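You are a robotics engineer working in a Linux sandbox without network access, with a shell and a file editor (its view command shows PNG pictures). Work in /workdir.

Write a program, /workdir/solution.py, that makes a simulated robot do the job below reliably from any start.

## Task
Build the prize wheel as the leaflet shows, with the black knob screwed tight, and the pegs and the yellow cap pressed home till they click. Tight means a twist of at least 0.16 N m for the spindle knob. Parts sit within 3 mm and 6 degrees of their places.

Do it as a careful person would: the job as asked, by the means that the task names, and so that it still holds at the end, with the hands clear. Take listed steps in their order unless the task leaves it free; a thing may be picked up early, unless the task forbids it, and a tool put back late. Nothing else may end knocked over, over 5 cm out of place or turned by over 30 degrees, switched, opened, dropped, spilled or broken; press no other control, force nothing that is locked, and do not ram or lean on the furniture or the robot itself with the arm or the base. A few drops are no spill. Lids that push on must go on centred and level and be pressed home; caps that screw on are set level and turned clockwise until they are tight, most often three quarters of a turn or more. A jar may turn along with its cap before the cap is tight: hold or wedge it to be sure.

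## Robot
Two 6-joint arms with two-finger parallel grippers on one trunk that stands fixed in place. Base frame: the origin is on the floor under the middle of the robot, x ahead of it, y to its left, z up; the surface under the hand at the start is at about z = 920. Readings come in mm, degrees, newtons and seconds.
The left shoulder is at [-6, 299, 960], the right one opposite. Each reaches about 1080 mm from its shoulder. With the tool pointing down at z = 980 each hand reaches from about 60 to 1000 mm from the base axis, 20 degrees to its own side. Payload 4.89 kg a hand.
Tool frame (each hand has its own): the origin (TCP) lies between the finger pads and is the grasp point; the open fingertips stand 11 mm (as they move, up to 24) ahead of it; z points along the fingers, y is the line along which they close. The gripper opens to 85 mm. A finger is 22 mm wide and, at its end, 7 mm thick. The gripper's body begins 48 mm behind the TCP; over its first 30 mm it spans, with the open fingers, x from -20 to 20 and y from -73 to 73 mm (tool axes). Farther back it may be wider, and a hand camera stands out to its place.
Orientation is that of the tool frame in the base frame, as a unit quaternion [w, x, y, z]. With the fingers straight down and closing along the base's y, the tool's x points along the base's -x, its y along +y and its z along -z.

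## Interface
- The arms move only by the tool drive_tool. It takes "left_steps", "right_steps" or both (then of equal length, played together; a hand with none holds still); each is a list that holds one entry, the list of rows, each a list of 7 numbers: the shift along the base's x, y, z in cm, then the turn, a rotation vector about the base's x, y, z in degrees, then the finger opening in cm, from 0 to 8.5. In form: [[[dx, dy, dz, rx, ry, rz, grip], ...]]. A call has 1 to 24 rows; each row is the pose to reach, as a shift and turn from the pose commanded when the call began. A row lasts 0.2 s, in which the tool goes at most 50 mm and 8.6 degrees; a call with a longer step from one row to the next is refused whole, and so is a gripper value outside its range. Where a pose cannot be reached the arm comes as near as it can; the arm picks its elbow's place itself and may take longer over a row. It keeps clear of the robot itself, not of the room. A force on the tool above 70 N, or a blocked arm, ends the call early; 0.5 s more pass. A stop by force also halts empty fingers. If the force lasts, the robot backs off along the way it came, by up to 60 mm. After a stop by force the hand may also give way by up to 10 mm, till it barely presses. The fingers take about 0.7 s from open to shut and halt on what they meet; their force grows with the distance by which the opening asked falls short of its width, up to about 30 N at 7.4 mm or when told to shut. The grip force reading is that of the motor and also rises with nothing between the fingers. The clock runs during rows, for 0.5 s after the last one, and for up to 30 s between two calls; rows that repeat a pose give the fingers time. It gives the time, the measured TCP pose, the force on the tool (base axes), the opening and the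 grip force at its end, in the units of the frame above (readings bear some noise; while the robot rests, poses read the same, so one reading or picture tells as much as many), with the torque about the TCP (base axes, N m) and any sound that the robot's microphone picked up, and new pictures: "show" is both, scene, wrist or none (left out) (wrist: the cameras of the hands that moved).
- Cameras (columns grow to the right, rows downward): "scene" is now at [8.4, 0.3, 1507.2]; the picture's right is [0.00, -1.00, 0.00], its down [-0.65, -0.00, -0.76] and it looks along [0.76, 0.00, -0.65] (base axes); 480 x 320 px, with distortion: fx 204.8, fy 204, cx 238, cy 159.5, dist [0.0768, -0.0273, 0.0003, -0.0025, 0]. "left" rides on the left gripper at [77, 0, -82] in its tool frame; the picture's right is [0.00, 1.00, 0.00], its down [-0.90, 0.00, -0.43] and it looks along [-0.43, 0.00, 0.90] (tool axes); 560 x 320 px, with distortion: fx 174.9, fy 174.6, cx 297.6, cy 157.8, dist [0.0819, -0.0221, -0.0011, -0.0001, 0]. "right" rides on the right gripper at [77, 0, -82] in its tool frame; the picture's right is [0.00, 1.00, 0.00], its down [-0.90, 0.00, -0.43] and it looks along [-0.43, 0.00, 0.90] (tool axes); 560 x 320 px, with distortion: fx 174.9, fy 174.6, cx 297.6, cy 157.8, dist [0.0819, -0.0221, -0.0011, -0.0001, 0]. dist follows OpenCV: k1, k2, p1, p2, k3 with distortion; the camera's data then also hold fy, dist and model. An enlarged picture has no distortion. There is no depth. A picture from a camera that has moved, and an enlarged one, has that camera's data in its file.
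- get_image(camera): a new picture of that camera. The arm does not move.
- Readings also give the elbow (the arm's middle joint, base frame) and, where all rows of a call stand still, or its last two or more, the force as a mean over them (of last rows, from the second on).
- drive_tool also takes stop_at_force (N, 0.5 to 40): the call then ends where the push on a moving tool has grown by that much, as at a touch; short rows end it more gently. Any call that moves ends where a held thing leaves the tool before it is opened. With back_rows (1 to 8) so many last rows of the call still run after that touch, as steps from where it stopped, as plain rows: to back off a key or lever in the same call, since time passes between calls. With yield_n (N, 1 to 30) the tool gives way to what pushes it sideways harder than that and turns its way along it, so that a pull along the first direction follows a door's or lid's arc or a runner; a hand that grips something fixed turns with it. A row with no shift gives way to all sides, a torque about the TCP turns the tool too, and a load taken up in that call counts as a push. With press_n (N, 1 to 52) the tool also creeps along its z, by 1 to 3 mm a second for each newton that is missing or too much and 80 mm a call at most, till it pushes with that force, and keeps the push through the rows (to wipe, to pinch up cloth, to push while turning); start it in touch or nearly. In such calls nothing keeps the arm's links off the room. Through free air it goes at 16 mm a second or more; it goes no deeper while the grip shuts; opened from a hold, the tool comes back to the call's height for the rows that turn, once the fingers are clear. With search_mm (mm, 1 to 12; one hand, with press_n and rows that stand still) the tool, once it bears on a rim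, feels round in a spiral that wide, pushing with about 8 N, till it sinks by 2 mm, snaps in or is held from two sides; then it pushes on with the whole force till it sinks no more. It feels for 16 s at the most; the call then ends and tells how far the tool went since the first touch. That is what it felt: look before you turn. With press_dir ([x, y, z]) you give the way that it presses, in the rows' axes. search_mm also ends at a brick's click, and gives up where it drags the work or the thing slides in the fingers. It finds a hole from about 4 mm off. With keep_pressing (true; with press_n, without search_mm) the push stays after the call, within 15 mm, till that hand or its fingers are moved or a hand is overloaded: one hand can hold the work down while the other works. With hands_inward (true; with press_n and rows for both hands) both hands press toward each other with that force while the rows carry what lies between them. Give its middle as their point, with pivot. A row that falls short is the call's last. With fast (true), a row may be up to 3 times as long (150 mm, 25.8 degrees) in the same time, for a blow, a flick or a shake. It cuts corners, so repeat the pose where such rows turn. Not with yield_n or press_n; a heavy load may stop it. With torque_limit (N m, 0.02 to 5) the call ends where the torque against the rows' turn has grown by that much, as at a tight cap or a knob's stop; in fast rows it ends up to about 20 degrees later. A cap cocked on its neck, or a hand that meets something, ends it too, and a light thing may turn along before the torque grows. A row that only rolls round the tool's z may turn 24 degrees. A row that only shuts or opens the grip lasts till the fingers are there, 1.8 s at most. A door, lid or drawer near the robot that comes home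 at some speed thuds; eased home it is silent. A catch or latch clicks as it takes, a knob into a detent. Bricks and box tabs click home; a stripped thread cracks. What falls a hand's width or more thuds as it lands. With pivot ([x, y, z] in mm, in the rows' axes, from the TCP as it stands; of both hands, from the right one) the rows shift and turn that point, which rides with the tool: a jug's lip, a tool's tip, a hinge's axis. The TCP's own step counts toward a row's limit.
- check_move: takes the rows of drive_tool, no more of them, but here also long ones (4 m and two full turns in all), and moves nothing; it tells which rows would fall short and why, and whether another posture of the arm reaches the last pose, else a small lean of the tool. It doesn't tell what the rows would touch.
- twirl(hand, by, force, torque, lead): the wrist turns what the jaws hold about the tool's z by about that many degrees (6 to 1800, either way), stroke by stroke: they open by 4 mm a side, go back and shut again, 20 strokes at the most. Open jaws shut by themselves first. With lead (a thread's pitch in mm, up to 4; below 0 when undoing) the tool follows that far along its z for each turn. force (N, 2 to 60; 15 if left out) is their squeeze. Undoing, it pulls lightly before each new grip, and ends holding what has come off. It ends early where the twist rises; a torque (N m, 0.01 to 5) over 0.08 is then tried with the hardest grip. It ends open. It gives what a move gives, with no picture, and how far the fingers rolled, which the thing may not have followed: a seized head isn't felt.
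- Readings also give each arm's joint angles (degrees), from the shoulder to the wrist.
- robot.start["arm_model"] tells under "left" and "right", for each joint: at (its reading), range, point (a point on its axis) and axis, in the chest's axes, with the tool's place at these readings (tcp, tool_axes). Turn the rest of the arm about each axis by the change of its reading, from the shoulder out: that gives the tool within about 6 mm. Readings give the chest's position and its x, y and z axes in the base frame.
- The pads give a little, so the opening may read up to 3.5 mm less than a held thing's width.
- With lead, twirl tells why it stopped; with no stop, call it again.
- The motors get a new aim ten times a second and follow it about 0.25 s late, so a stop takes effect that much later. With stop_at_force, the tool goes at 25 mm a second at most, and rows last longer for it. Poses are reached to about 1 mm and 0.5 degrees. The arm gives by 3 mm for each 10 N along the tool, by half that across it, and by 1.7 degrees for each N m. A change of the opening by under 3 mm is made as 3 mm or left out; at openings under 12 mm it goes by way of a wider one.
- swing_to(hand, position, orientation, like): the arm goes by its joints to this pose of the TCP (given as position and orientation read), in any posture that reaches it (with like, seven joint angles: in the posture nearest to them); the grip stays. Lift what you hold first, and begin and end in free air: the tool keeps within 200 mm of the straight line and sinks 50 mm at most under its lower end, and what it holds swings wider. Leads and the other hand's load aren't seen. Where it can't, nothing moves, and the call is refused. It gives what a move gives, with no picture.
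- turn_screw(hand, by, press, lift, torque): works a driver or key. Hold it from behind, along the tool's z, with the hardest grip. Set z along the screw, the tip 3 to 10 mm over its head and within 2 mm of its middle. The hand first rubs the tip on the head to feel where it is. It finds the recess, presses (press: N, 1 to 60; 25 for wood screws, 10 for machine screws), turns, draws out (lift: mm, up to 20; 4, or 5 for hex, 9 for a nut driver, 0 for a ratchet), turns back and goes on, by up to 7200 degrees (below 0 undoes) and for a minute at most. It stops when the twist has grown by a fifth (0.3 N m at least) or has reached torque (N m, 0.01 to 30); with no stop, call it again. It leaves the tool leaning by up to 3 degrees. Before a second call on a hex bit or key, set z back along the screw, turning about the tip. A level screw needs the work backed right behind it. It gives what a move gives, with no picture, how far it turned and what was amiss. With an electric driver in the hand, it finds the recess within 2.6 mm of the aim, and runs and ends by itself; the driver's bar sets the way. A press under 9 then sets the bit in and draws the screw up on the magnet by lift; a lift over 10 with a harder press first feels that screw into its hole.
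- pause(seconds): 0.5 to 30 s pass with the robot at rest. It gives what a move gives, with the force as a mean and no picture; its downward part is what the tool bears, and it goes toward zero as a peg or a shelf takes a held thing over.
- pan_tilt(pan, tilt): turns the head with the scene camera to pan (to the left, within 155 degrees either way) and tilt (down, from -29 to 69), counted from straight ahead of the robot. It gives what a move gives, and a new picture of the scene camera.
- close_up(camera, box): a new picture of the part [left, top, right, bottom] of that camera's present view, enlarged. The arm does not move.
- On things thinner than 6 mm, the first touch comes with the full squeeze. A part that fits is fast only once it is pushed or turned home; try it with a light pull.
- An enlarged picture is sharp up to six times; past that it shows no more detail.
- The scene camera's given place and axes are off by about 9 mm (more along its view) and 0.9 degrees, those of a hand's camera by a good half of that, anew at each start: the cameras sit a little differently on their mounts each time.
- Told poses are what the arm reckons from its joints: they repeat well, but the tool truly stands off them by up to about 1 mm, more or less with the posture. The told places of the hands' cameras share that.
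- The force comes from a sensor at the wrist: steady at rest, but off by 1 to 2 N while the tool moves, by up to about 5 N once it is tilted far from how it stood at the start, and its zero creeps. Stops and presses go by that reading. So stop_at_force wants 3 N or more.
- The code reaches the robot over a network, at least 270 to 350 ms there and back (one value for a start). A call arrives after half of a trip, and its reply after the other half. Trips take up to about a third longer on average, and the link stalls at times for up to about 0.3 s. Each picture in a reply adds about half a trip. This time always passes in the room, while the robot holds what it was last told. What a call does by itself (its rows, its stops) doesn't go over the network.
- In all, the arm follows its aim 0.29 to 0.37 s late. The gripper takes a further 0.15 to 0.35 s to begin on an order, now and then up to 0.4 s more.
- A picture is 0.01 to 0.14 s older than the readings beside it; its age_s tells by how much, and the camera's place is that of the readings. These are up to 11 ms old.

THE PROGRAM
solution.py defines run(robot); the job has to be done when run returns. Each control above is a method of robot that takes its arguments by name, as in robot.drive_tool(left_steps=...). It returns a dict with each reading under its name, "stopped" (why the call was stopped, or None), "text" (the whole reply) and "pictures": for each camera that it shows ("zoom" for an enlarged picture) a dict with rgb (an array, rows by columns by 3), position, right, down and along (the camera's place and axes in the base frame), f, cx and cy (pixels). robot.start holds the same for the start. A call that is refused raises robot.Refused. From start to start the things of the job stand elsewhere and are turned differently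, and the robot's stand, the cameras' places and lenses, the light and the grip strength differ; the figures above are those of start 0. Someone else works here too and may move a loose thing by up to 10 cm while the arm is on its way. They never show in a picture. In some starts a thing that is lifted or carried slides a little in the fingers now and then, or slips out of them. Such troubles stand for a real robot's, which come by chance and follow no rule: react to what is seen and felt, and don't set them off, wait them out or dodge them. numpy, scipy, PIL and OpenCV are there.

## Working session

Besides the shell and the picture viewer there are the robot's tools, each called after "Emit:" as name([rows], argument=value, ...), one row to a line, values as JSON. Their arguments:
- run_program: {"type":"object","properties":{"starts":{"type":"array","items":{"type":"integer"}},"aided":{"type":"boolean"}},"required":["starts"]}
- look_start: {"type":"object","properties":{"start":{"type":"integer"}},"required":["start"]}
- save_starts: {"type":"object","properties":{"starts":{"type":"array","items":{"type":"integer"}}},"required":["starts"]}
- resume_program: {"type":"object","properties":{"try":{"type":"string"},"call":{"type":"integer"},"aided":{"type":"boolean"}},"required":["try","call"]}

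Start 0 reads:
t: 0.0
left_position: [376.6, 93.2, 1255.8]
left_orientation: [0.0, 0.0, 1.0, 0.0]
left_contact_force: [0.0, 0.0, 0.0]
left_moment: [0.0, 0.0, 0.0]
left_grip_width: 85.1
left_grip_force: 0.1
left_joint angles: [28.7, -5.4, 0.0, 78.4, 73.0, 90.0, 28.8]
left_elbow: [21.1, 432.9, 1383.0]
right_position: [442.2, -343.4, 1209.3]
right_orientation: [0.0, 0.0, 1.0, 0.0]
right_contact_force: [0.0, 0.0, 0.0]
right_moment: [0.0, 0.0, 0.0]
right_grip_width: 85.1
right_grip_force: 0.1
right_joint angles: [-8.8, -16.0, 0.0, 93.8, 77.8, 90.0, -8.7]
right_elbow: [-54.0, -395.0, 1369.1]
chest position: [-0.0, 0.0, 960.0]
chest axes: [[1.0, 0.0, 0.0], [0.0, 1.0, 0.0], [0.0, 0.0, 1.0]]
head pan, tilt: [0.2, 40.5]
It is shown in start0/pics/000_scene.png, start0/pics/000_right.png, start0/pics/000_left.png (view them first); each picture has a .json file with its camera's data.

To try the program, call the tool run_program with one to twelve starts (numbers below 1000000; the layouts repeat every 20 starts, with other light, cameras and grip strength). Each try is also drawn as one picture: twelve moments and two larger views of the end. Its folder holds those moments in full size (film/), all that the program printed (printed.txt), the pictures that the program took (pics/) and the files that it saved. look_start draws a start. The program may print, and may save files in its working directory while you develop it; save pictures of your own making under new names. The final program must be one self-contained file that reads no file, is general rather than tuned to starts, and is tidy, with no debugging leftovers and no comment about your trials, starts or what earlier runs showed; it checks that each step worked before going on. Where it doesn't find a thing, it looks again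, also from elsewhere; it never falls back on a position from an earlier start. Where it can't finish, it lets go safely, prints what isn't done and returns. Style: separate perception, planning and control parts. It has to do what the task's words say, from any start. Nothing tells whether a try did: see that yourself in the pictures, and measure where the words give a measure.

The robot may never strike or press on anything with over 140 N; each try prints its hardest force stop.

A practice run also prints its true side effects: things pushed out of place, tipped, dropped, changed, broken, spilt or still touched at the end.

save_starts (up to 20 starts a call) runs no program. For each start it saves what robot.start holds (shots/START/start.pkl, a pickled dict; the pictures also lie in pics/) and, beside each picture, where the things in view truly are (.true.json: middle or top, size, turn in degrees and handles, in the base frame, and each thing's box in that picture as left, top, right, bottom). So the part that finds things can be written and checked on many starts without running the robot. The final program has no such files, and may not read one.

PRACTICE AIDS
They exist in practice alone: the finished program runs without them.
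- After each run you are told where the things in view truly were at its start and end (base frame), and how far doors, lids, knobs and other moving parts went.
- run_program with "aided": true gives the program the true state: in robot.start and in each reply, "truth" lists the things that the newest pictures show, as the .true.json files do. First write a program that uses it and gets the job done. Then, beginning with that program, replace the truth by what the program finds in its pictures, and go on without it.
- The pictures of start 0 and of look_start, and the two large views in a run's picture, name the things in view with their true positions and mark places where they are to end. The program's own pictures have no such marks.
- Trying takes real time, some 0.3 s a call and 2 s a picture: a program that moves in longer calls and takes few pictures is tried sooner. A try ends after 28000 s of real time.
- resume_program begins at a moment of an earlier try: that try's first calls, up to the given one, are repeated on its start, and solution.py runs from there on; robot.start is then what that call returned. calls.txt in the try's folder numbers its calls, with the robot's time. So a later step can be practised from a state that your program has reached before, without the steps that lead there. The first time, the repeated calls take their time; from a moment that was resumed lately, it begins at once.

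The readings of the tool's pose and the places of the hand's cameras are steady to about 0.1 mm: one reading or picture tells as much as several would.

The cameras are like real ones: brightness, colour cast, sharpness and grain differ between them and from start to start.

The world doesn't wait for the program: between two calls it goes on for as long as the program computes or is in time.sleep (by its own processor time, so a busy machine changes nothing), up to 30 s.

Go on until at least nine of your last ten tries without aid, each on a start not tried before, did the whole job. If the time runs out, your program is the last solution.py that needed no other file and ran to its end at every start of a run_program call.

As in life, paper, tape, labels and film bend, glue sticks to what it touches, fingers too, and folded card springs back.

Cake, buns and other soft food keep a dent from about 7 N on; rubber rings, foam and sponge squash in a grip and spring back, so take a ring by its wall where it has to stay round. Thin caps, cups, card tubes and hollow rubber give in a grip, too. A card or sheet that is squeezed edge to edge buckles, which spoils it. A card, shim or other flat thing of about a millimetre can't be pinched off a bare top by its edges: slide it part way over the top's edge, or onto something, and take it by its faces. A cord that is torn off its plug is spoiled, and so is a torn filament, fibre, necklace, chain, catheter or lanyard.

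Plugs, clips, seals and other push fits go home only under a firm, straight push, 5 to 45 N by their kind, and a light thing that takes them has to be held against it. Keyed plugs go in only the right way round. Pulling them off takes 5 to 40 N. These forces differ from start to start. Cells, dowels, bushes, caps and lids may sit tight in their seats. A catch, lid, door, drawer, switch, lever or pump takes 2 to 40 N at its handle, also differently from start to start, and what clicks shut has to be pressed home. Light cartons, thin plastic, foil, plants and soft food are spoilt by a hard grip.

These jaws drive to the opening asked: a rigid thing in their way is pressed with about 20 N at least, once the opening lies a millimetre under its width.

```bash
cd /workdir; ls -laR . | head -50; cat start0/pics/*.json; nproc; free -g; python3 -V; pip list 2>/dev/null
```

```text
.:
total 16
drwxr-xr-x  4 agent agent 4096 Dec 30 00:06 .
drwxr-xr-x 22 root  root  4096 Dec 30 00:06 ..
drwxr-xr-x  2 agent agent 4096 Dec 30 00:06 pics
drwxr-xr-x  3 agent agent 4096 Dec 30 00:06 start0

./pics:
total 8
drwxr-xr-x 2 agent agent 4096 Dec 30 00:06 .
drwxr-xr-x 4 agent agent 4096 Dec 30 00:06 ..

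./start0:
total 12
drwxr-xr-x 3 agent agent 4096 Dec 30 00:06 .
drwxr-xr-x 4 agent agent 4096 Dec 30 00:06 ..
drwxr-xr-x 2 agent agent 4096 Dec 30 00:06 pics

./start0/pics:
total 760
drwxr-xr-x 2 agent agent   4096 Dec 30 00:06 .
drwxr-xr-x 3 agent agent   4096 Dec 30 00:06 ..
-rw-r--r-- 1 agent agent    272 Jan  1  1970 000_left.json
-rw-r--r-- 1 agent agent 272961 Jan  1  1970 000_left.png
-rw-r--r-- 1 agent agent    273 Jan  1  1970 000_right.json
-rw-r--r-- 1 agent agent 258503 Jan  1  1970 000_right.png
-rw-r--r-- 1 agent agent    268 Jan  1  1970 000_scene.json
-rw-r--r-- 1 agent agent 220317 Jan  1  1970 000_scene.png
{"position": [299.8, 94.1, 1336.0], "right": [0.0009, 1.0, 0.0017], "down": [0.9026, -0.0015, 0.4304], "along": [0.4304, 0.0011, -0.9026], "f": 174.9, "cx": 297.6, "cy": 157.8, "fy": 174.6, "dist": [0.0819, -0.0221, -0.0011, -0.0001, 0], "model": "radial", "age_s": 0.051}{"position": [365.6, -343.0, 1290.6], "right": [0.0021, 1.0, 0.0027], "down": [0.9028, -0.0031, 0.4301], "along": [0.4301, 0.0015, -0.9028], "f": 174.9, "cx": 297.6, "cy": 157.8, "fy": 174.6, "dist": [0.0819, -0.0221, -0.0011, -0.0001, 0], "model": "radial", "age_s": 0.03}{"position": [8.4, 0.3, 1507.2], "right": [0.0029, -1.0, 0.0], "down": [-0.6498, -0.0019, -0.7601], "along": [0.7601, 0.0022, -0.6498], "f": 204.8, "cx": 238.0, "cy": 159.5, "fy": 204.0, "dist": [0.0768, -0.0273, 0.0003, -0.0025, 0], "model": "radial", "age_s": 0.023}2
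               total        used        free      shared  buff/cache   available
Mem:               3           0           3           0           0           3
Swap:              0           0           0
Python 3.13.15
```

View /workdir/start0/pics/000_scene.png

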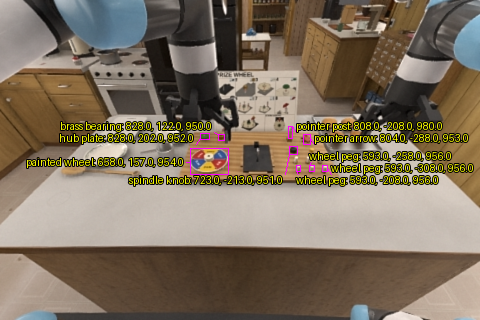

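View /workdir/start0/pics/000_right.png

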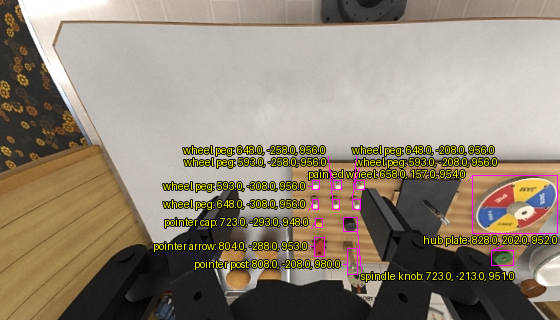

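View /workdir/start0/pics/000_left.png

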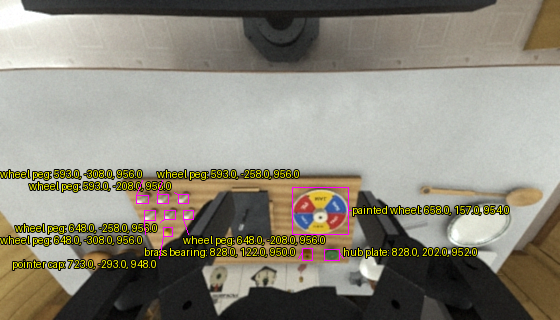

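Emit:
save_starts(starts=[0,1,2,3,4,5,6,7,8,9,10,11,12,13,14,15,16,17,18,19])

```text
shots/0: start.pkl, pics/000_scene.true.json, pics/000_right.true.json, pics/000_left.true.json
shots/1: start.pkl, pics/000_scene.true.json, pics/000_right.true.json, pics/000_left.true.json
shots/2: start.pkl, pics/000_scene.true.json, pics/000_right.true.json, pics/000_left.true.json
shots/3: start.pkl, pics/000_scene.true.json, pics/000_right.true.json, pics/000_left.true.json
shots/4: start.pkl, pics/000_scene.true.json, pics/000_right.true.json, pics/000_left.true.json
shots/5: start.pkl, pics/000_scene.true.json, pics/000_right.true.json, pics/000_left.true.json
shots/6: start.pkl, pics/000_scene.true.json, pics/000_right.true.json, pics/000_left.true.json
shots/7: start.pkl, pics/000_scene.true.json, pics/000_right.true.json, pics/000_left.true.json
shots/8: start.pkl, pics/000_scene.true.json, pics/000_right.true.json, pics/000_left.true.json
shots/9: start.pkl, pics/000_scene.true.json, pics/000_right.true.json, pics/000_left.true.json
shots/10: start.pkl, pics/000_scene.true.json, pics/000_right.true.json, pics/000_left.true.json
shots/11: start.pkl, pics/000_scene.true.json, pics/000_right.true.json, pics/000_left.true.json
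shots/12: start.pkl, pics/000_scene.true.json, pics/000_right.true.json, pics/000_left.true.json
shots/13: start.pkl, pics/000_scene.true.json, pics/000_right.true.json, pics/000_left.true.json
shots/14: start.pkl, pics/000_scene.true.json, pics/000_right.true.json, pics/000_left.true.json
shots/15: start.pkl, pics/000_scene.true.json, pics/000_right.true.json, pics/000_left.true.json
shots/16: start.pkl, pics/000_scene.true.json, pics/000_right.true.json, pics/000_left.true.json
shots/17: start.pkl, pics/000_scene.true.json, pics/000_right.true.json, pics/000_left.true.json
shots/18: start.pkl, pics/000_scene.true.json, pics/000_right.true.json, pics/000_left.true.json
shots/19: start.pkl, pics/000_scene.true.json, pics/000_right.true.json, pics/000_left.true.json
```

Emit:
look_start(start=1)

```text
t: 0.0
left_position: [382.2, 62.6, 1282.0]
left_orientation: [0.0, -0.001, 1.0, 0.0]
left_contact_force: [0.0, 0.0, 0.0]
left_moment: [0.0, 0.0, 0.0]
left_grip_width: 85.2
left_grip_force: 0.1
left_joint angles: [31.8, -0.6, 0.0, 69.8, 69.3, 90.0, 31.8]
left_elbow: [52.9, 415.9, 1385.0]
right_position: [471.0, -303.6, 1247.7]
right_orientation: [0.0, 0.0, 1.0, 0.0]
right_contact_force: [0.0, 0.0, 0.0]
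right_moment: [0.0, 0.0, 0.0]
right_grip_width: 85.2
right_grip_force: 0.0
right_joint angles: [-2.5, -9.5, 0.0, 83.1, 73.6, 90.0, -2.5]
right_elbow: [-10.0, -410.1, 1378.9]
chest position: [-0.0, -0.1, 960.1]
chest axes: [[1.0, 0.0, 0.0], [0.0, 1.0, 0.0], [0.0, 0.0, 1.0]]
head pan, tilt: [10.4, 33.4]
pictures: runs/002_start1/pics/000_scene.png, runs/002_start1/pics/000_right.png, runs/002_start1/pics/000_left.png
```

```bash
cd /workdir; ls shots/0 shots/0/pics; cat shots/0/pics/000_scene.true.json; echo; cat shots/0/pics/000_right.true.json; python3 -c "
import pickle
d=pickle.load(open('shots/0/start.pkl','rb'))
for k,v in d.items():
    if k!='pictures': print(k,':',v)
print({k:{a:b for a,b in v.items() if a!='rgb'} for k,v in d['pictures'].items()})
"
```

```text
shots/0:
pics
start.pkl

shots/0/pics:
000_left.json
000_left.png
000_left.true.json
000_right.json
000_right.png
000_right.true.json
000_scene.json
000_scene.png
000_scene.true.json
{"time_s": 0.0, "things": [{"name": "brass bearing", "centre": [828.0, 122.0, 950.0], "size": [30.0, 30.0, 20.0], "yaw": -90.0, "tilt": 0, "foot_top_z": [940.0, 960.0], "box": [218, 134, 224, 140]}, {"name": "painted wheel", "centre": [658.0, 157.0, 954.0], "size": [160.0, 160.0, 28.0], "yaw": -90.0, "tilt": 0, "foot_top_z": [940.0, 968.0], "box": [190, 148, 228, 174]}, {"name": "hub plate", "centre": [828.0, 202.0, 952.0], "size": [44.0, 44.0, 8.0], "yaw": -90.0, "tilt": 0, "foot_top_z": [948.0, 956.0], "box": [200, 133, 209, 139]}, {"name": "pointer post", "centre": [808.0, -208.0, 980.0], "size": [12.0, 12.0, 80.0], "yaw": -90.0, "tilt": 0, "foot_top_z": [940.0, 1020.0], "box": [288, 126, 292, 138]}, {"name": "pointer arrow", "centre": [804.0, -288.0, 953.0], "size": [24.0, 62.0, 10.0], "yaw": -90.0, "tilt": 0, "foot_top_z":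 [948.0, 958.0], "box": [303, 134, 310, 144]}, {"name": "wheel peg", "centre": [593.0, -208.0, 956.0], "size": [13.0, 13.0, 32.0], "yaw": -90.0, "tilt": 0, "foot_top_z": [940.0, 972.0], "box": [296, 165, 300, 171]}, {"name": "wheel peg", "centre": [593.0, -258.0, 956.0], "size": [13.0, 13.0, 32.0], "yaw": -90.0, "tilt": 0, "foot_top_z": [940.0, 972.0], "box": [309, 165, 314, 171]}, {"name": "wheel peg", "centre": [593.0, -308.0, 956.0], "size": [13.0, 13.0, 32.0], "yaw": -90.0, "tilt": 0, "foot_top_z": [940.0, 972.0], "box": [322, 165, 327, 171]}, {"name": "wheel peg", "centre": [648.0, -208.0, 956.0], "size": [13.0, 13.0, 32.0], "yaw": -90.0, "tilt": 0, "foot_top_z": [940.0, 972.0]}, {"name": "wheel peg", "centre": [648.0, -258.0, 956.0], "size": [13.0, 13.0, 32.0], "yaw": -90.0, "tilt": 0, "foot_top_z": [940.0, 972.0]}, {"name": "wheel peg", "centre": [648.0, -308.0, 956.0], "size": [13.0, 13.0, 32.0], "yaw": -90.0, "tilt": 0, "foot_top_z": [940.0, 972.0]}, {"name": "spindle knob", "centre": [723.0, -213.0, 951.0], "size": [32.0, 32.0, 23.0], "yaw": -90.0, "tilt": 0, "foot_top_z": [940.0, 963.0], "box": [289, 146, 297, 154]}, {"name": "pointer cap", "centre": [723.0, -293.0, 948.0], "size": [18.0, 18.0, 17.0], "yaw": -90.0, "tilt": 0, "foot_top_z": [940.0, 957.0]}]}
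{"time_s": 0.0, "things": [{"name": "brass bearing", "centre": [828.0, 122.0, 950.0], "size": [30.0, 30.0, 20.0], "yaw": -90.0, "tilt": 0, "foot_top_z": [940.0, 960.0]}, {"name": "painted wheel", "centre": [658.0, 157.0, 954.0], "size": [160.0, 160.0, 28.0], "yaw": -90.0, "tilt": 0, "foot_top_z": [940.0, 968.0], "box": [472, 175, 557, 233]}, {"name": "hub plate", "centre": [828.0, 202.0, 952.0], "size": [44.0, 44.0, 8.0], "yaw": -90.0, "tilt": 0, "foot_top_z": [948.0, 956.0], "box": [491, 250, 513, 265]}, {"name": "pointer post", "centre": [808.0, -208.0, 980.0], "size": [12.0, 12.0, 80.0], "yaw": -90.0, "tilt": 0, "foot_top_z": [940.0, 1020.0], "box": [347, 248, 357, 274]}, {"name": "pointer arrow", "centre": [804.0, -288.0, 953.0], "size": [24.0, 62.0, 10.0], "yaw": -90.0, "tilt": 0, "foot_top_z": [948.0, 958.0], "box": [314, 237, 324, 256]}, {"name": "wheel peg", "centre": [593.0, -208.0, 956.0], "size": [13.0, 13.0, 32.0], "yaw": -90.0, "tilt": 0, "foot_top_z": [940.0, 972.0], "box": [355, 180, 364, 189]}, {"name": "wheel peg", "centre": [593.0, -258.0, 956.0], "size": [13.0, 13.0, 32.0], "yaw": -90.0, "tilt": 0, "foot_top_z": [940.0, 972.0], "box": [333, 180, 341, 189]}, {"name": "wheel peg", "centre": [593.0, -308.0, 956.0], "size": [13.0, 13.0, 32.0], "yaw": -90.0, "tilt": 0, "foot_top_z": [940.0, 972.0], "box": [312, 180, 319, 189]}, {"name": "wheel peg", "centre": [648.0, -208.0, 956.0], "size": [13.0, 13.0, 32.0], "yaw": -90.0, "tilt": 0, "foot_top_z": [940.0, 972.0], "box": [352, 199, 360, 209]}, {"name": "wheel peg", "centre": [648.0, -258.0, 956.0], "size": [13.0, 13.0, 32.0], "yaw": -90.0, "tilt": 0, "foot_top_z": [940.0, 972.0], "box": [332, 199, 339, 209]}, {"name": "wheel peg", "centre": [648.0, -308.0, 956.0], "size": [13.0, 13.0, 32.0], "yaw": -90.0, "tilt":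 0, "foot_top_z": [940.0, 972.0], "box": [312, 199, 318, 209]}, {"name": "spindle knob", "centre": [723.0, -213.0, 951.0], "size": [32.0, 32.0, 23.0], "yaw": -90.0, "tilt": 0, "foot_top_z": [940.0, 963.0], "box": [343, 217, 357, 231]}, {"name": "pointer cap", "centre": [723.0, -293.0, 948.0], "size": [18.0, 18.0, 17.0], "yaw": -90.0, "tilt": 0, "foot_top_z": [940.0, 957.0], "box": [315, 218, 322, 227]}]}stopped : None
text : t: 0.0
left_position: [376.6, 93.2, 1255.8]
left_orientation: [0.0, 0.0, 1.0, 0.0]
left_contact_force: [0.0, 0.0, 0.0]
left_moment: [0.0, 0.0, 0.0]
left_grip_width: 85.1
left_grip_force: 0.1
left_joint angles: [28.7, -5.4, 0.0, 78.4, 73.0, 90.0, 28.8]
left_elbow: [21.1, 432.9, 1383.0]
right_position: [442.2, -343.4, 1209.3]
right_orientation: [0.0, 0.0, 1.0, 0.0]
right_contact_force: [0.0, 0.0, 0.0]
right_moment: [0.0, 0.0, 0.0]
right_grip_width: 85.1
right_grip_force: 0.1
right_joint angles: [-8.8, -16.0, 0.0, 93.8, 77.8, 90.0, -8.7]
right_elbow: [-54.0, -395.0, 1369.1]
chest position: [-0.0, 0.0, 960.0]
chest axes: [[1.0, 0.0, 0.0], [0.0, 1.0, 0.0], [0.0, 0.0, 1.0]]
head pan, tilt: [0.2, 40.5]
t : 0.0
left_position : [376.6, 93.2, 1255.8]
left_orientation : [0.0, 0.0, 1.0, 0.0]
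left_contact_force : [0.0, 0.0, 0.0]
left_moment : [0.0, 0.0, 0.0]
left_grip_width : 85.1
left_grip_force : 0.1
left_joint angles : [28.7, -5.4, 0.0, 78.4, 73.0, 90.0, 28.8]
left_elbow : [21.1, 432.9, 1383.0]
right_position : [442.2, -343.4, 1209.3]
right_orientation : [0.0, 0.0, 1.0, 0.0]
right_contact_force : [0.0, 0.0, 0.0]
right_moment : [0.0, 0.0, 0.0]
right_grip_width : 85.1
right_grip_force : 0.1
right_joint angles : [-8.8, -16.0, 0.0, 93.8, 77.8, 90.0, -8.7]
right_elbow : [-54.0, -395.0, 1369.1]
chest position : [-0.0, 0.0, 960.0]
chest axes : [[1.0, 0.0, 0.0], [0.0, 1.0, 0.0], [0.0, 0.0, 1.0]]
head pan, tilt : [0.2, 40.5]
arm_model : {'left': {'at': [28.74, -5.41, 0.0, 78.39, 72.97, 89.96, 28.77], 'range': [[-170.0, 170.0], [-95.0, 112.0], [0.0, 0.0], [2.0, 164.0], [-66.0, 273.0], [-170.0, 170.0], [-175.0, 175.0]], 'point': [[60.0, 420.0, 0.0], [-6.4, 299.0, 0.0], [-6.4, 299.0, 0.0], [21.5, 433.1, 423.1], [350.1, 252.9, 537.9], [289.0, 141.5, 537.9], [376.7, 93.4, 437.8]], 'axis': [[0.0, 0.0, -1.0], [0.4809, 0.8768, 0.0], [0.0, 0.0, 0.0], [0.4809, 0.8768, 0.0], [-0.4809, -0.8768, 0.0], [0.8768, -0.4809, -0.0002], [0.0005, 0.0005, 1.0]], 'slides': [False, False, False, False, False, False, False], 'tcp': [376.6, 93.3, 295.8], 'tool_axes': [[-1.0, -0.0004, 0.0005], [-0.0004, 1.0, -0.0005], [-0.0005, -0.0005, -1.0]]}, 'right': {'at': [-8.8, -15.96, 0.0, 93.78, 77.78, 89.98, -8.75], 'range': [[-170.0, 170.0], [-95.0, 112.0], [0.0, 0.0], [2.0, 164.0], [-66.0, 273.0], [-170.0, 170.0], [-175.0, 175.0]], 'point': [[60.0, -420.0, 0.0], [81.1, -283.6, 0.0], [81.1, -283.6, 0.0], [-54.4, -395.2, 408.6], [324.3, -453.8, 491.3], [343.7, -328.3, 491.3], [442.4, -343.6, 391.2]], 'axis': [[0.0, 0.0, 1.0], [0.1529, 0.9882, 0.0], [0.0, 0.0, 0.0], [0.1529, 0.9882, 0.0], [-0.1529, -0.9882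, 0.0], [-0.9882, 0.1529, 0.0007], [-0.0007, 0.0004, -1.0]], 'slides': [False, False, False, False, False, False, False], 'tcp': [442.3, -343.5, 249.2], 'tool_axes': [[-1.0, 0.0008, 0.0007], [0.0008, 1.0, 0.0004], [-0.0007, 0.0004, -1.0]]}}
{'scene': {'position': array([8.4000e+00, 3.0000e-01, 1.5072e+03]), 'right': array([ 0.0029, -1.    ,  0.    ]), 'down': array([-0.6498, -0.0019, -0.7601]), 'along': array([ 0.7601,  0.0022, -0.6498]), 'f': 204.8, 'cx': 238.0, 'cy': 159.5, 'fy': 204.0, 'dist': array([ 0.0768, -0.0273,  0.0003, -0.0025,  0.    ]), 'model': 'radial', 'age_s': 0.023}, 'right': {'position': array([ 365.6, -343. , 1290.6]), 'right': array([0.0021, 1.    , 0.0027]), 'down': array([ 0.9028, -0.0031,  0.4301]), 'along': array([ 0.4301,  0.0015, -0.9028]), 'f': 174.9, 'cx': 297.6, 'cy': 157.8, 'fy': 174.6, 'dist': array([ 0.0819, -0.0221, -0.0011, -0.0001,  0.    ]), 'model': 'radial', 'age_s': 0.03}, 'left': {'position': array([ 299.8,   94.1, 1336. ]), 'right': array([9.0e-04, 1.0e+00, 1.7e-03]), 'down': array([ 0.9026, -0.0015,  0.4304]), 'along': array([ 0.4304,  0.0011, -0.9026]), 'f': 174.9, 'cx': 297.6, 'cy': 157.8, 'fy': 174.6, 'dist': array([ 0.0819, -0.0221, -0.0011, -0.0001,  0.    ]), 'model': 'radial', 'age_s': 0.051}}
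```

View /workdir/runs/002_start1/pics/000_scene.png

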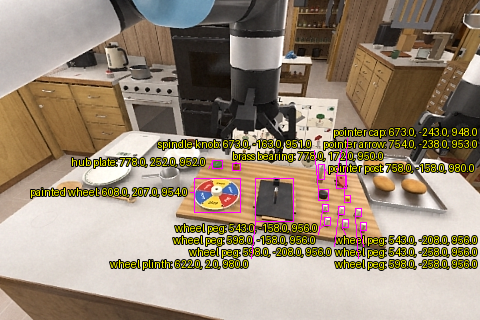

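```bash
cd /workdir; cat > tab.py <<'E'
import json,glob,pickle
for s in range(20):
    th={}
    for c in ['scene','left','right']:
        for t in json.load(open(f'shots/{s}/pics/000_{c}.true.json'))['things']:
            th[(t['name'],tuple(t['centre']))]=t
    d=pickle.load(open(f'shots/{s}/start.pkl','rb'))
    print('---',s,d['left_position'],d['right_position'],d['head pan, tilt'],d['pictures']['scene']['position'],d['chest position'], d['pictures']['left']['f'],d['pictures']['scene']['f'])
    for k,t in sorted(th.items()):
        print('   ',t['name'],t['centre'],t['size'],t['yaw'],t['foot_top_z'],{a:b for a,b in t.items() if a not in('name','centre','size','yaw','tilt','foot_top_z','box')})
E
python3 tab.py | head -120; python3 tab.py | grep -E -- '---|plinth'
```

```text
--- 0 [376.6, 93.2, 1255.8] [442.2, -343.4, 1209.3] [0.2, 40.5] [8.4000e+00 3.0000e-01 1.5072e+03] [-0.0, 0.0, 960.0] 174.9 204.8
    brass bearing [828.0, 122.0, 950.0] [30.0, 30.0, 20.0] -90.0 [940.0, 960.0] {}
    hub plate [828.0, 202.0, 952.0] [44.0, 44.0, 8.0] -90.0 [948.0, 956.0] {}
    painted wheel [658.0, 157.0, 954.0] [160.0, 160.0, 28.0] -90.0 [940.0, 968.0] {}
    pointer arrow [804.0, -288.0, 953.0] [24.0, 62.0, 10.0] -90.0 [948.0, 958.0] {}
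    pointer cap [723.0, -293.0, 948.0] [18.0, 18.0, 17.0] -90.0 [940.0, 957.0] {}
    pointer post [808.0, -208.0, 980.0] [12.0, 12.0, 80.0] -90.0 [940.0, 1020.0] {}
    spindle knob [723.0, -213.0, 951.0] [32.0, 32.0, 23.0] -90.0 [940.0, 963.0] {}
    wheel peg [593.0, -308.0, 956.0] [13.0, 13.0, 32.0] -90.0 [940.0, 972.0] {}
    wheel peg [593.0, -258.0, 956.0] [13.0, 13.0, 32.0] -90.0 [940.0, 972.0] {}
    wheel peg [593.0, -208.0, 956.0] [13.0, 13.0, 32.0] -90.0 [940.0, 972.0] {}
    wheel peg [648.0, -308.0, 956.0] [13.0, 13.0, 32.0] -90.0 [940.0, 972.0] {}
    wheel peg [648.0, -258.0, 956.0] [13.0, 13.0, 32.0] -90.0 [940.0, 972.0] {}
    wheel peg [648.0, -208.0, 956.0] [13.0, 13.0, 32.0] -90.0 [940.0, 972.0] {}
--- 1 [382.2, 62.6, 1282.0] [471.0, -303.6, 1247.7] [10.4, 33.4] [  11.9   17.9 1519.2] [-0.0, -0.1, 960.1] 174.9 229.0
    brass bearing [778.0, 172.0, 950.0] [30.0, 30.0, 20.0] -90.0 [940.0, 960.0] {}
    hub plate [778.0, 252.0, 952.0] [44.0, 44.0, 8.0] -90.0 [948.0, 956.0] {}
    painted wheel [608.0, 207.0, 954.0] [160.0, 160.0, 28.0] -90.0 [940.0, 968.0] {}
    pointer arrow [754.0, -238.0, 953.0] [24.0, 62.0, 10.0] -90.0 [948.0, 958.0] {}
    pointer cap [673.0, -243.0, 948.0] [18.0, 18.0, 17.0] -90.0 [940.0, 957.0] {}
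    pointer post [758.0, -158.0, 980.0] [12.0, 12.0, 80.0] -90.0 [940.0, 1020.0] {}
    spindle knob [673.0, -163.0, 951.0] [32.0, 32.0, 23.0] -90.0 [940.0, 963.0] {}
    wheel peg [543.0, -258.0, 956.0] [13.0, 13.0, 32.0] -90.0 [940.0, 972.0] {}
    wheel peg [543.0, -208.0, 956.0] [13.0, 13.0, 32.0] -90.0 [940.0, 972.0] {}
    wheel peg [543.0, -158.0, 956.0] [13.0, 13.0, 32.0] -90.0 [940.0, 972.0] {}
    wheel peg [598.0, -258.0, 956.0] [13.0, 13.0, 32.0] -90.0 [940.0, 972.0] {}
    wheel peg [598.0, -208.0, 956.0] [13.0, 13.0, 32.0] -90.0 [940.0, 972.0] {}
    wheel peg [598.0, -158.0, 956.0] [13.0, 13.0, 32.0] -90.0 [940.0, 972.0] {}
    wheel plinth [622.0, 2.0, 980.0] [120.0, 178.0, 81.0] -90.0 [940.0, 1021.0] {}
--- 2 [494.6, 263.5, 1236.9] [507.1, -238.4, 1189.6] [10.7, 39.1] [   7.8   17.8 1509.6] [-0.1, 0.0, 960.1] 174.9 183.8
    brass bearing [828.0, 272.0, 950.0] [30.0, 30.0, 20.0] -90.0 [940.0, 960.0] {}
--- 0 [376.6, 93.2, 1255.8] [442.2, -343.4, 1209.3] [0.2, 40.5] [8.4000e+00 3.0000e-01 1.5072e+03] [-0.0, 0.0, 960.0] 174.9 204.8
--- 1 [382.2, 62.6, 1282.0] [471.0, -303.6, 1247.7] [10.4, 33.4] [  11.9   17.9 1519.2] [-0.0, -0.1, 960.1] 174.9 229.0
    wheel plinth [622.0, 2.0, 980.0] [120.0, 178.0, 81.0] -90.0 [940.0, 1021.0] {}
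--- 2 [494.6, 263.5, 1236.9] [507.1, -238.4, 1189.6] [10.7, 39.1] [   7.8   17.8 1509.6] [-0.1, 0.0, 960.1] 174.9 183.8Traceback (most recent call last):
  File "/workdir/tab.py", line 10, in <module>
    print('   ',t['name'],t['centre'],t['size'],t['yaw'],t['foot_top_z'],{a:b for a,b in t.items() if a not in('name','centre','size','yaw','tilt','foot_top_z','box')})
                                      ~^^^^^^^^
KeyError: 'size'
Traceback (most recent call last):
  File "/workdir/tab.py", line 10, in <module>
    print('   ',t['name'],t['centre'],t['size'],t['yaw'],t['foot_top_z'],{a:b for a,b in t.items() if a not in('name','centre','size','yaw','tilt','foot_top_z','box')})
                                      ~^^^^^^^^
KeyError: 'size'
```

```bash
cd /workdir; cat > mont.py <<'E'
import pickle,numpy as np,cv2
ims=[pickle.load(open(f'shots/{s}/start.pkl','rb'))['pictures']['scene']['rgb'] for s in range(20)]
M=np.vstack([np.hstack(ims[i*4:i*4+4]) for i in range(5)])
cv2.imwrite('m_scene.png',M[...,::-1])
E
python3 mont.py
```

```text
(no output)
```

View /workdir/m_scene.png

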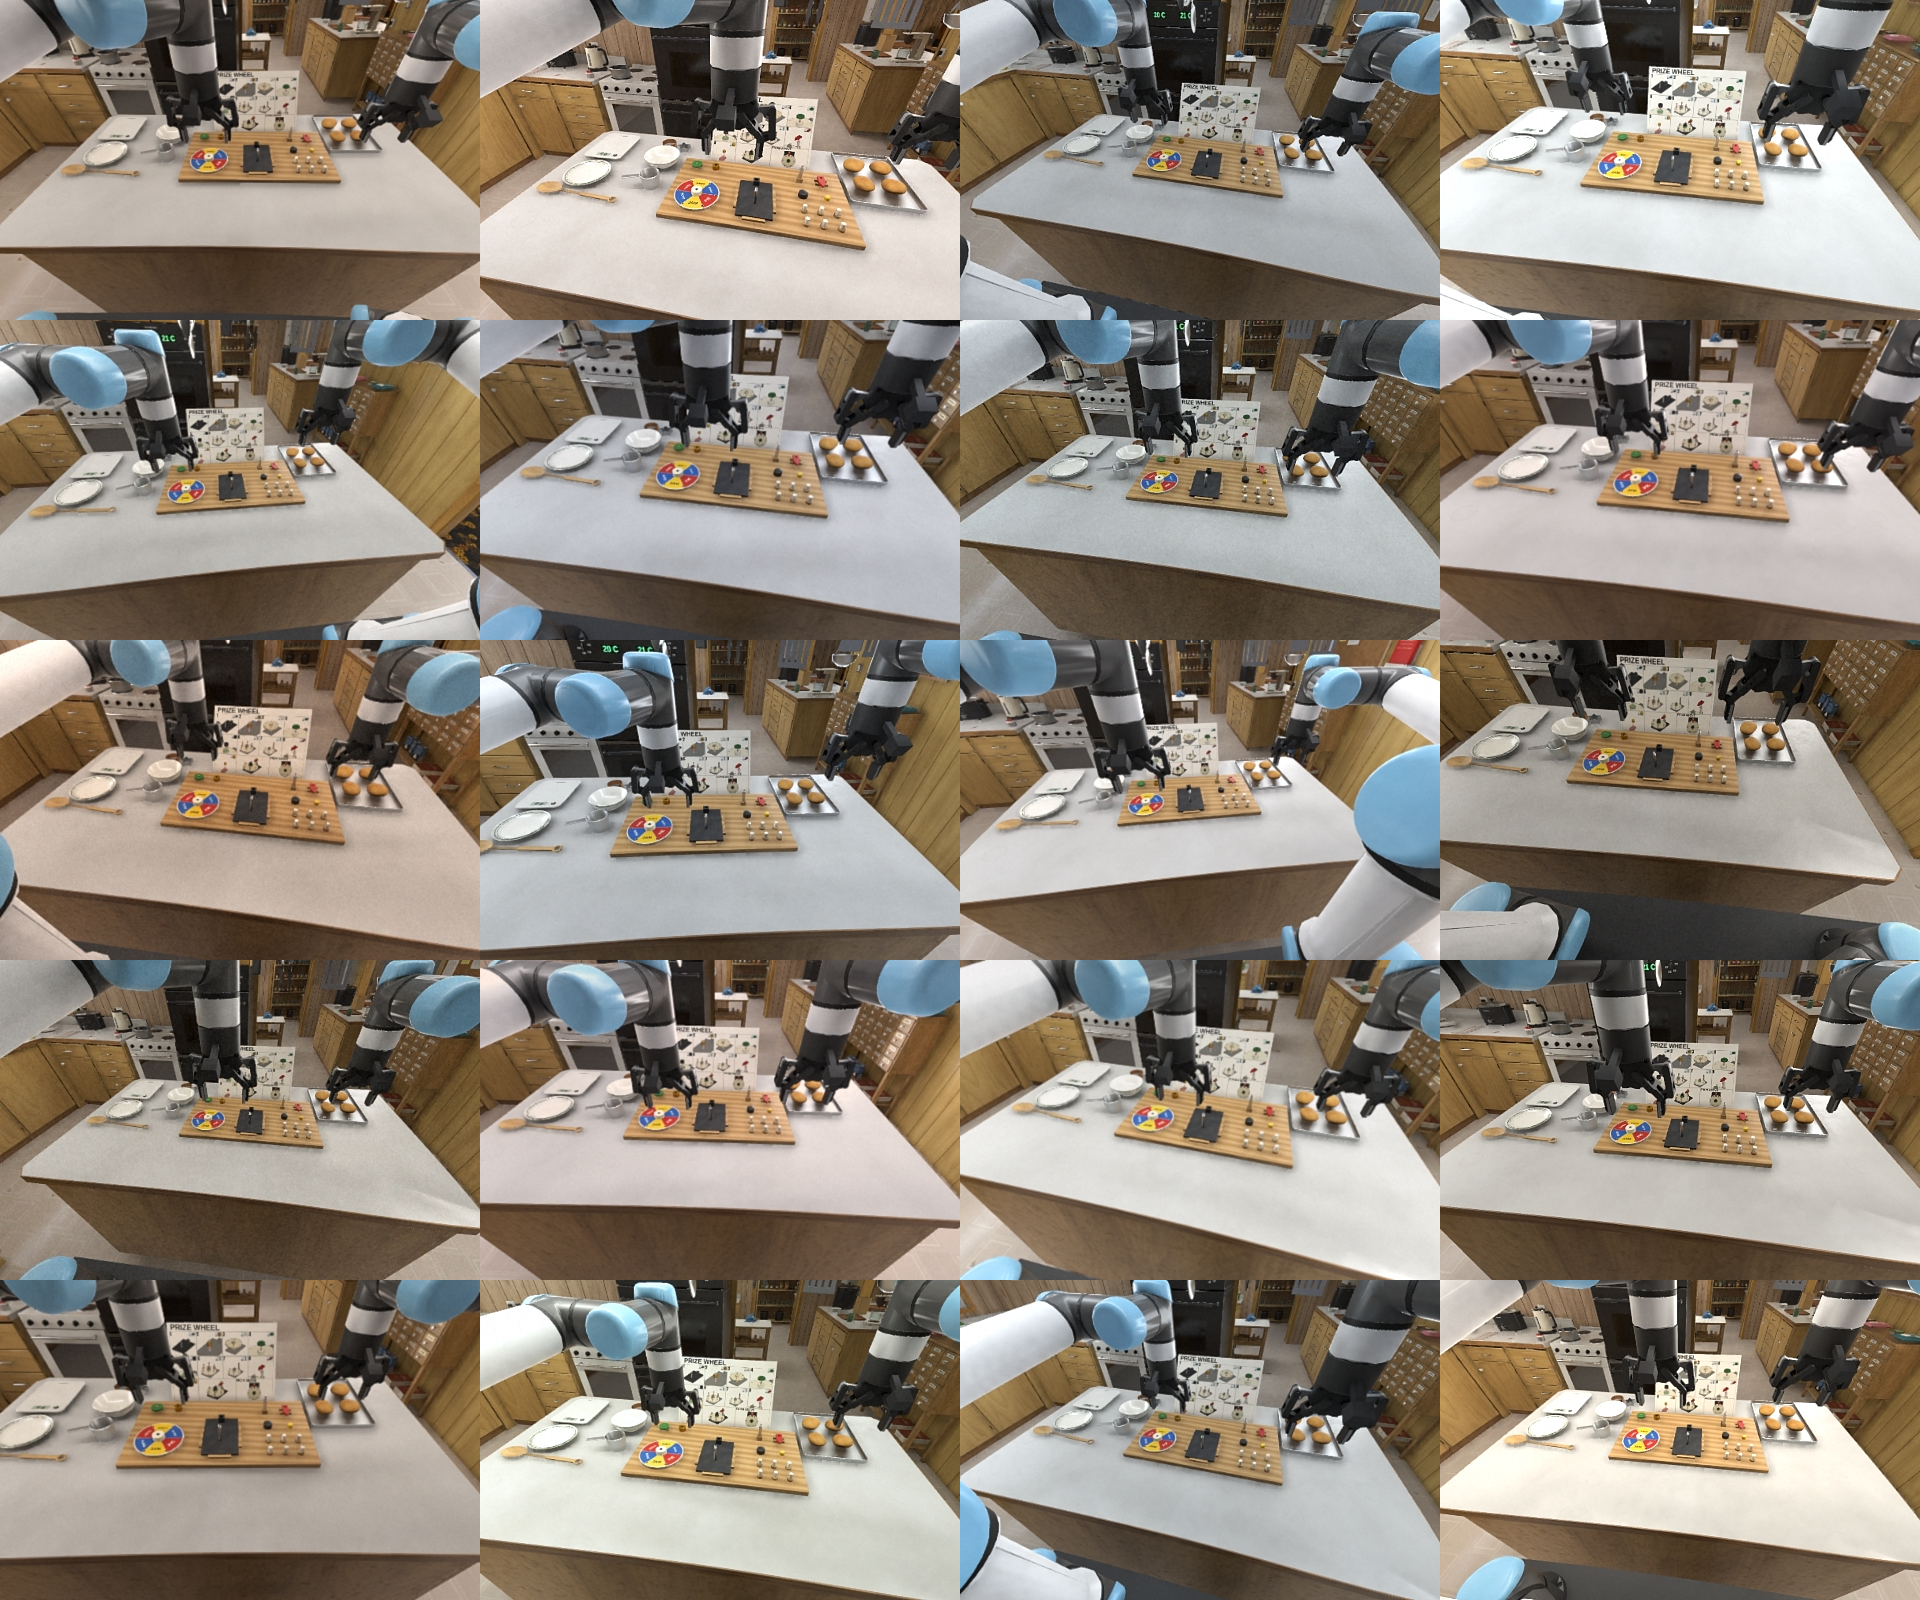

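```bash
cd /workdir; cat > tab.py <<'E'
import json,glob,pickle,numpy as np
for s in range(20):
    th={}
    for c in ['scene','left','right']:
        for t in json.load(open(f'shots/{s}/pics/000_{c}.true.json'))['things']:
            th[(t['name'],tuple(t.get('centre',t.get('top',[]))))]=t
    d=pickle.load(open(f'shots/{s}/start.pkl','rb'))
    print('---',s,d['left_position'],d['right_position'],d['head pan, tilt'], d['pictures']['left']['f'],d['pictures']['scene']['f'])
    w=[t for t in th.values() if t['name']=='painted wheel'][0]
    o=np.array(w['centre'])
    print('  wheel',o,w['yaw'],' '.join(f"{t['name'].split()[-1]}{tuple(int(v) for v in (np.array(t['centre'])-o)[:2])}{'' if t['yaw']==w['yaw'] else t['yaw']}" for k,t in sorted(th.items()) if 'size' in t))
    for t in th.values():
        if 'size' not in t: print('    ',t)
E
python3 tab.py
```

```text
--- 0 [376.6, 93.2, 1255.8] [442.2, -343.4, 1209.3] [0.2, 40.5] 174.9 204.8
  wheel [658. 157. 954.] -90.0 bearing(170, -35) plate(170, 45) wheel(0, 0) arrow(146, -445) cap(65, -450) post(150, -365) knob(65, -370) peg(-65, -465) peg(-65, -415) peg(-65, -365) peg(-10, -465) peg(-10, -415) peg(-10, -365)
--- 1 [382.2, 62.6, 1282.0] [471.0, -303.6, 1247.7] [10.4, 33.4] 174.9 229.0
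  wheel [608. 207. 954.] -90.0 bearing(170, -35) plate(170, 45) wheel(0, 0) arrow(146, -445) cap(65, -450) post(150, -365) knob(65, -370) peg(-65, -465) peg(-65, -415) peg(-65, -365) peg(-10, -465) peg(-10, -415) peg(-10, -365) plinth(14, -205)
--- 2 [494.6, 263.5, 1236.9] [507.1, -238.4, 1189.6] [10.7, 39.1] 174.9 183.8
  wheel [658. 307. 954.] -90.0 bearing(170, -35) plate(170, 45) wheel(0, 0) arrow(146, -445) cap(65, -450) post(150, -365) board(60, -205) knob(65, -370) peg(-65, -465) peg(-65, -415) peg(-65, -365) peg(-10, -465) peg(-10, -415) peg(-10, -365) plinth(14, -205)
     {'name': 'dinner bun', 'centre': [840.0, -295.0, 942.0], 'corners': [[806.0, -313.0, 942.0], [862.0, -324.0, 933.0], [869.0, -268.0, 945.0], [815.0, -268.0, 947.0]], 'top_z': 964.0, 'box': [263, 234, 290, 260]}
--- 3 [496.3, 260.7, 1239.6] [355.6, -156.1, 1287.5] [7.7, 40.3] 174.9 223.1
  wheel [608. 307. 954.] -90.0 bearing(170, -35) plate(170, 45) cup(31, 223)110.0 wheel(0, 0) arrow(146, -445) cap(65, -450) post(150, -365) board(60, -205) knob(65, -370) peg(-65, -465) peg(-65, -415) peg(-65, -365) peg(-10, -465) peg(-10, -415) peg(-10, -365) plinth(14, -205)
--- 4 [457.1, 127.1, 1211.7] [477.9, -292.0, 1262.8] [-4.8, 38.3] 174.9 186.4
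  wheel [658. 157. 954.] -90.0 bearing(170, -35) plate(170, 45) cup(31, 223)110.0 wheel(0, 0) arrow(146, -445) cap(65, -450) post(150, -365) board(60, -205) knob(65, -370) peg(-65, -465) peg(-65, -415) peg(-65, -365) peg(-10, -465) peg(-10, -415) peg(-10, -365) plinth(14, -205)
--- 5 [377.1, 89.7, 1256.8] [421.6, -217.1, 1264.0] [8.6, 43.2] 174.9 226.3
  wheel [608. 257. 954.] -90.0 bearing(170, -35) plate(170, 45) wheel(0, 0) arrow(146, -445) cap(65, -450) post(150, -365) board(60, -205) knob(65, -370) peg(-65, -465) peg(-65, -415) peg(-65, -365) peg(-10, -465) peg(-10, -415) peg(-10, -365) plinth(14, -205)
--- 6 [444.8, 164.7, 1256.1] [443.4, -168.8, 1238.1] [9.0, 37.3] 174.9 212.2
  wheel [708. 307. 954.] -90.0 bearing(170, -35) plate(170, 45) wheel(0, 0) arrow(146, -445) cap(65, -450) post(150, -365) knob(65, -370) peg(-65, -465) peg(-65, -415) peg(-65, -365) peg(-10, -465) peg(-10, -415) peg(-10, -365) plinth(14, -205)
--- 7 [443.6, 167.3, 1228.5] [477.8, -292.9, 1202.9] [7.6, 39.3] 174.9 239.9
  wheel [658. 257. 954.] -90.0 bearing(170, -35) plate(170, 45) wheel(0, 0) arrow(146, -445) cap(65, -450) post(150, -365) board(60, -205) knob(65, -370) peg(-65, -465) peg(-65, -415) peg(-65, -365) peg(-10, -465) peg(-10, -415) peg(-10, -365) plinth(14, -205)
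     {'name': 'dinner bun', 'centre': [840.0, -345.0, 942.0], 'corners': [[806.0, -363.0, 942.0], [862.0, -374.0, 933.0], [869.0, -318.0, 945.0], [815.0, -318.0, 947.0]], 'top_z': 964.0, 'box': [262, 235, 289, 260]}
--- 8 [523.2, 201.7, 1208.6] [518.5, -213.5, 1182.4] [7.9, 40.8] 174.9 223.2
  wheel [608. 257. 954.] -90.0 bearing(170, -35) plate(170, 45) cup(31, 223)110.0 wheel(0, 0) arrow(146, -445) cap(65, -450) post(150, -365) board(60, -205) knob(65, -370) peg(-65, -465) peg(-65, -415) peg(-65, -365) peg(-10, -465) peg(-10, -415) peg(-10, -365) plinth(14, -205)
--- 9 [465.8, 88.5, 1198.4] [456.0, -326.5, 1272.1] [-2.6, 34.5] 174.9 226.6
  wheel [658. 207. 954.] -90.0 bearing(170, -35) plate(170, 45) wheel(0, 0) arrow(146, -445) cap(65, -450) post(150, -365) board(60, -205) knob(65, -370) peg(-65, -465) peg(-65, -415) peg(-65, -365) peg(-10, -465) peg(-10, -415) peg(-10, -365) plinth(14, -205)
--- 10 [380.5, 78.4, 1260.9] [595.4, -409.7, 1186.1] [-6.5, 37.8] 174.9 186.1
  wheel [708. 157. 954.] -90.0 sheet(242, -647)180.0 bearing(170, -35) plate(170, 45) wheel(0, 0) arrow(146, -445) cap(65, -450) post(150, -365) knob(65, -370) peg(-65, -465) peg(-65, -415) peg(-65, -365) peg(-10, -465) peg(-10, -415) peg(-10, -365)
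     {'name': 'dinner bun', 'centre': [890.0, -445.0, 942.0], 'corners': [[856.0, -463.0, 942.0], [912.0, -474.0, 933.0], [919.0, -418.0, 945.0], [865.0, -418.0, 947.0]], 'top_z': 964.0, 'box': [270, 221, 298, 247]}
     {'name': 'dinner bun', 'centre': [891.0, -541.0, 944.0], 'corners': [[859.0, -520.0, 945.0], [875.0, -575.0, 942.0], [924.0, -555.0, 943.0], [908.0, -509.0, 943.0]], 'top_z': 967.0, 'box': [230, 223, 261, 248]}
--- 11 [420.1, 220.2, 1252.5] [376.0, -96.6, 1286.3] [5.0, 50.3] 174.9 207.5
  wheel [608. 357. 954.] -90.0 bearing(170, -35) plate(170, 45) wheel(0, 0) arrow(146, -445) cap(65, -450) post(150, -365) board(60, -205) knob(65, -370) peg(-65, -465) peg(-65, -415) peg(-65, -365) peg(-10, -465) peg(-10, -415) peg(-10, -365) plinth(14, -205)
--- 12 [376.7, 93.8, 1287.9] [506.0, -240.2, 1217.7] [7.2, 37.7] 174.9 185.9
  wheel [708. 257. 954.] -90.0 bearing(170, -35) plate(170, 45) wheel(0, 0) arrow(146, -445) cap(65, -450) post(150, -365) knob(65, -370) peg(-65, -465) peg(-65, -415) peg(-65, -365) peg(-10, -465) peg(-10, -415) peg(-10, -365)
--- 13 [454.8, 135.1, 1191.4] [438.7, -180.6, 1227.4] [2.2, 37.9] 174.9 221.0
  wheel [708. 257. 954.] -90.0 bearing(170, -35) plate(170, 45) wheel(0, 0) arrow(146, -445) cap(65, -450) post(150, -365) board(60, -205) knob(65, -370) peg(-65, -465) peg(-65, -415) peg(-65, -365) peg(-10, -465) peg(-10, -415) peg(-10, -365) plinth(14, -205)
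--- 14 [443.3, 169.0, 1211.5] [522.3, -203.6, 1188.9] [14.2, 38.8] 174.9 226.0
  wheel [658. 357. 954.] -90.0 bearing(170, -35) plate(170, 45) wheel(0, 0) arrow(146, -445) cap(65, -450) post(150, -365) board(60, -205) knob(65, -370) peg(-65, -465) peg(-65, -415) peg(-65, -365) peg(-10, -465) peg(-10, -415) peg(-10, -365) plinth(14, -205)
     {'name': 'dinner bun', 'centre': [840.0, -245.0, 942.0], 'corners': [[806.0, -263.0, 942.0], [862.0, -274.0, 933.0], [869.0, -218.0, 945.0], [815.0, -218.0, 947.0]], 'top_z': 964.0, 'box': [268, 228, 296, 255]}
--- 15 [359.1, 147.0, 1279.1] [515.2, -221.0, 1216.6] [7.1, 35.9] 174.9 232.8
  wheel [708. 307. 954.] -90.0 bearing(170, -35) plate(170, 45) wheel(0, 0) arrow(146, -445) cap(65, -450) post(150, -365) knob(65, -370) peg(-65, -465) peg(-65, -415) peg(-65, -365) peg(-10, -465) peg(-10, -415) peg(-10, -365)
--- 16 [447.6, 156.4, 1218.0] [500.5, -252.5, 1191.5] [-0.3, 42.9] 174.9 246.6
  wheel [608. 257. 954.] -90.0 bearing(170, -35) plate(170, 45) wheel(0, 0) arrow(146, -445) cap(65, -450) post(150, -365) board(60, -205) knob(65, -370) peg(-65, -465) peg(-65, -415) peg(-65, -365) peg(-10, -465) peg(-10, -415) peg(-10, -365) plinth(14, -205)
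     {'name': 'dinner bun', 'centre': [790.0, -345.0, 942.0], 'corners': [[756.0, -363.0, 942.0], [812.0, -374.0, 933.0], [819.0, -318.0, 945.0], [765.0, -318.0, 947.0]], 'top_z': 964.0, 'box': [249, 217, 276, 244]}
--- 17 [524.5, 198.0, 1182.5] [504.5, -244.2, 1230.0] [7.7, 36.7] 174.9 231.2
  wheel [658. 307. 954.] -90.0 bearing(170, -35) plate(170, 45) cup(31, 223)110.0 wheel(0, 0) arrow(146, -445) cap(65, -450) post(150, -365) board(60, -205) knob(65, -370) peg(-65, -465) peg(-65, -415) peg(-65, -365) peg(-10, -465) peg(-10, -415) peg(-10, -365) plinth(14, -205)
--- 18 [504.4, 244.8, 1192.6] [367.3, -125.6, 1264.9] [13.7, 41.0] 174.9 194.0
  wheel [608. 357. 954.] -90.0 bearing(170, -35) plate(170, 45) cup(31, 223)110.0 wheel(0, 0) arrow(146, -445) cap(65, -450) post(150, -365) board(60, -205) knob(65, -370) peg(-65, -465) peg(-65, -415) peg(-65, -365) peg(-10, -465) peg(-10, -415) peg(-10, -365) plinth(14, -205)
--- 19 [374.4, 102.1, 1286.8] [425.7, -209.4, 1278.5] [7.2, 41.5] 174.9 191.7
  wheel [608. 257. 954.] -90.0 bearing(170, -35) plate(170, 45) wheel(0, 0) arrow(146, -445) cap(65, -450) post(150, -365) knob(65, -370) peg(-65, -465) peg(-65, -415) peg(-65, -365) peg(-10, -465) peg(-10, -415) peg(-10, -365) plinth(14, -205)
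```

```bash
cd /workdir; cat > solution.py <<'E'
import numpy as np, cv2
def run(robot):
    r=robot.drive_tool(left_steps=[[[0,4*i,0,0,0,0,8.5] for i in range(1,6)]],show='scene')
    r=robot.pan_tilt(pan=0,tilt=30)
    p=r['pictures']['scene']
    def proj(P):
        d=np.array(P)-p['position']; z=d@p['along']
        return p['cx']+p['f']*(d@p['right'])/z, p['cy']+p['f']*(d@p['down'])/z
    a=proj([980,200,1250]); b=proj([980,-280,900])
    print(a,b)
    robot.close_up(camera='scene',box=[int(a[0]),int(a[1]),int(b[0]),int(b[1])])
    for y in (100,-50,-200):
        for z in (1150,1020):
            c=proj([980,y,z])
            r=robot.close_up(camera='scene',box=[int(c[0]-30),int(c[1]-20),int(c[0]+30),int(c[1]+20)])
            print({k:(v if k!='rgb' else v.shape) for k,v in r['pictures']['zoom'].items()})
E
```

```text
(no output)
```

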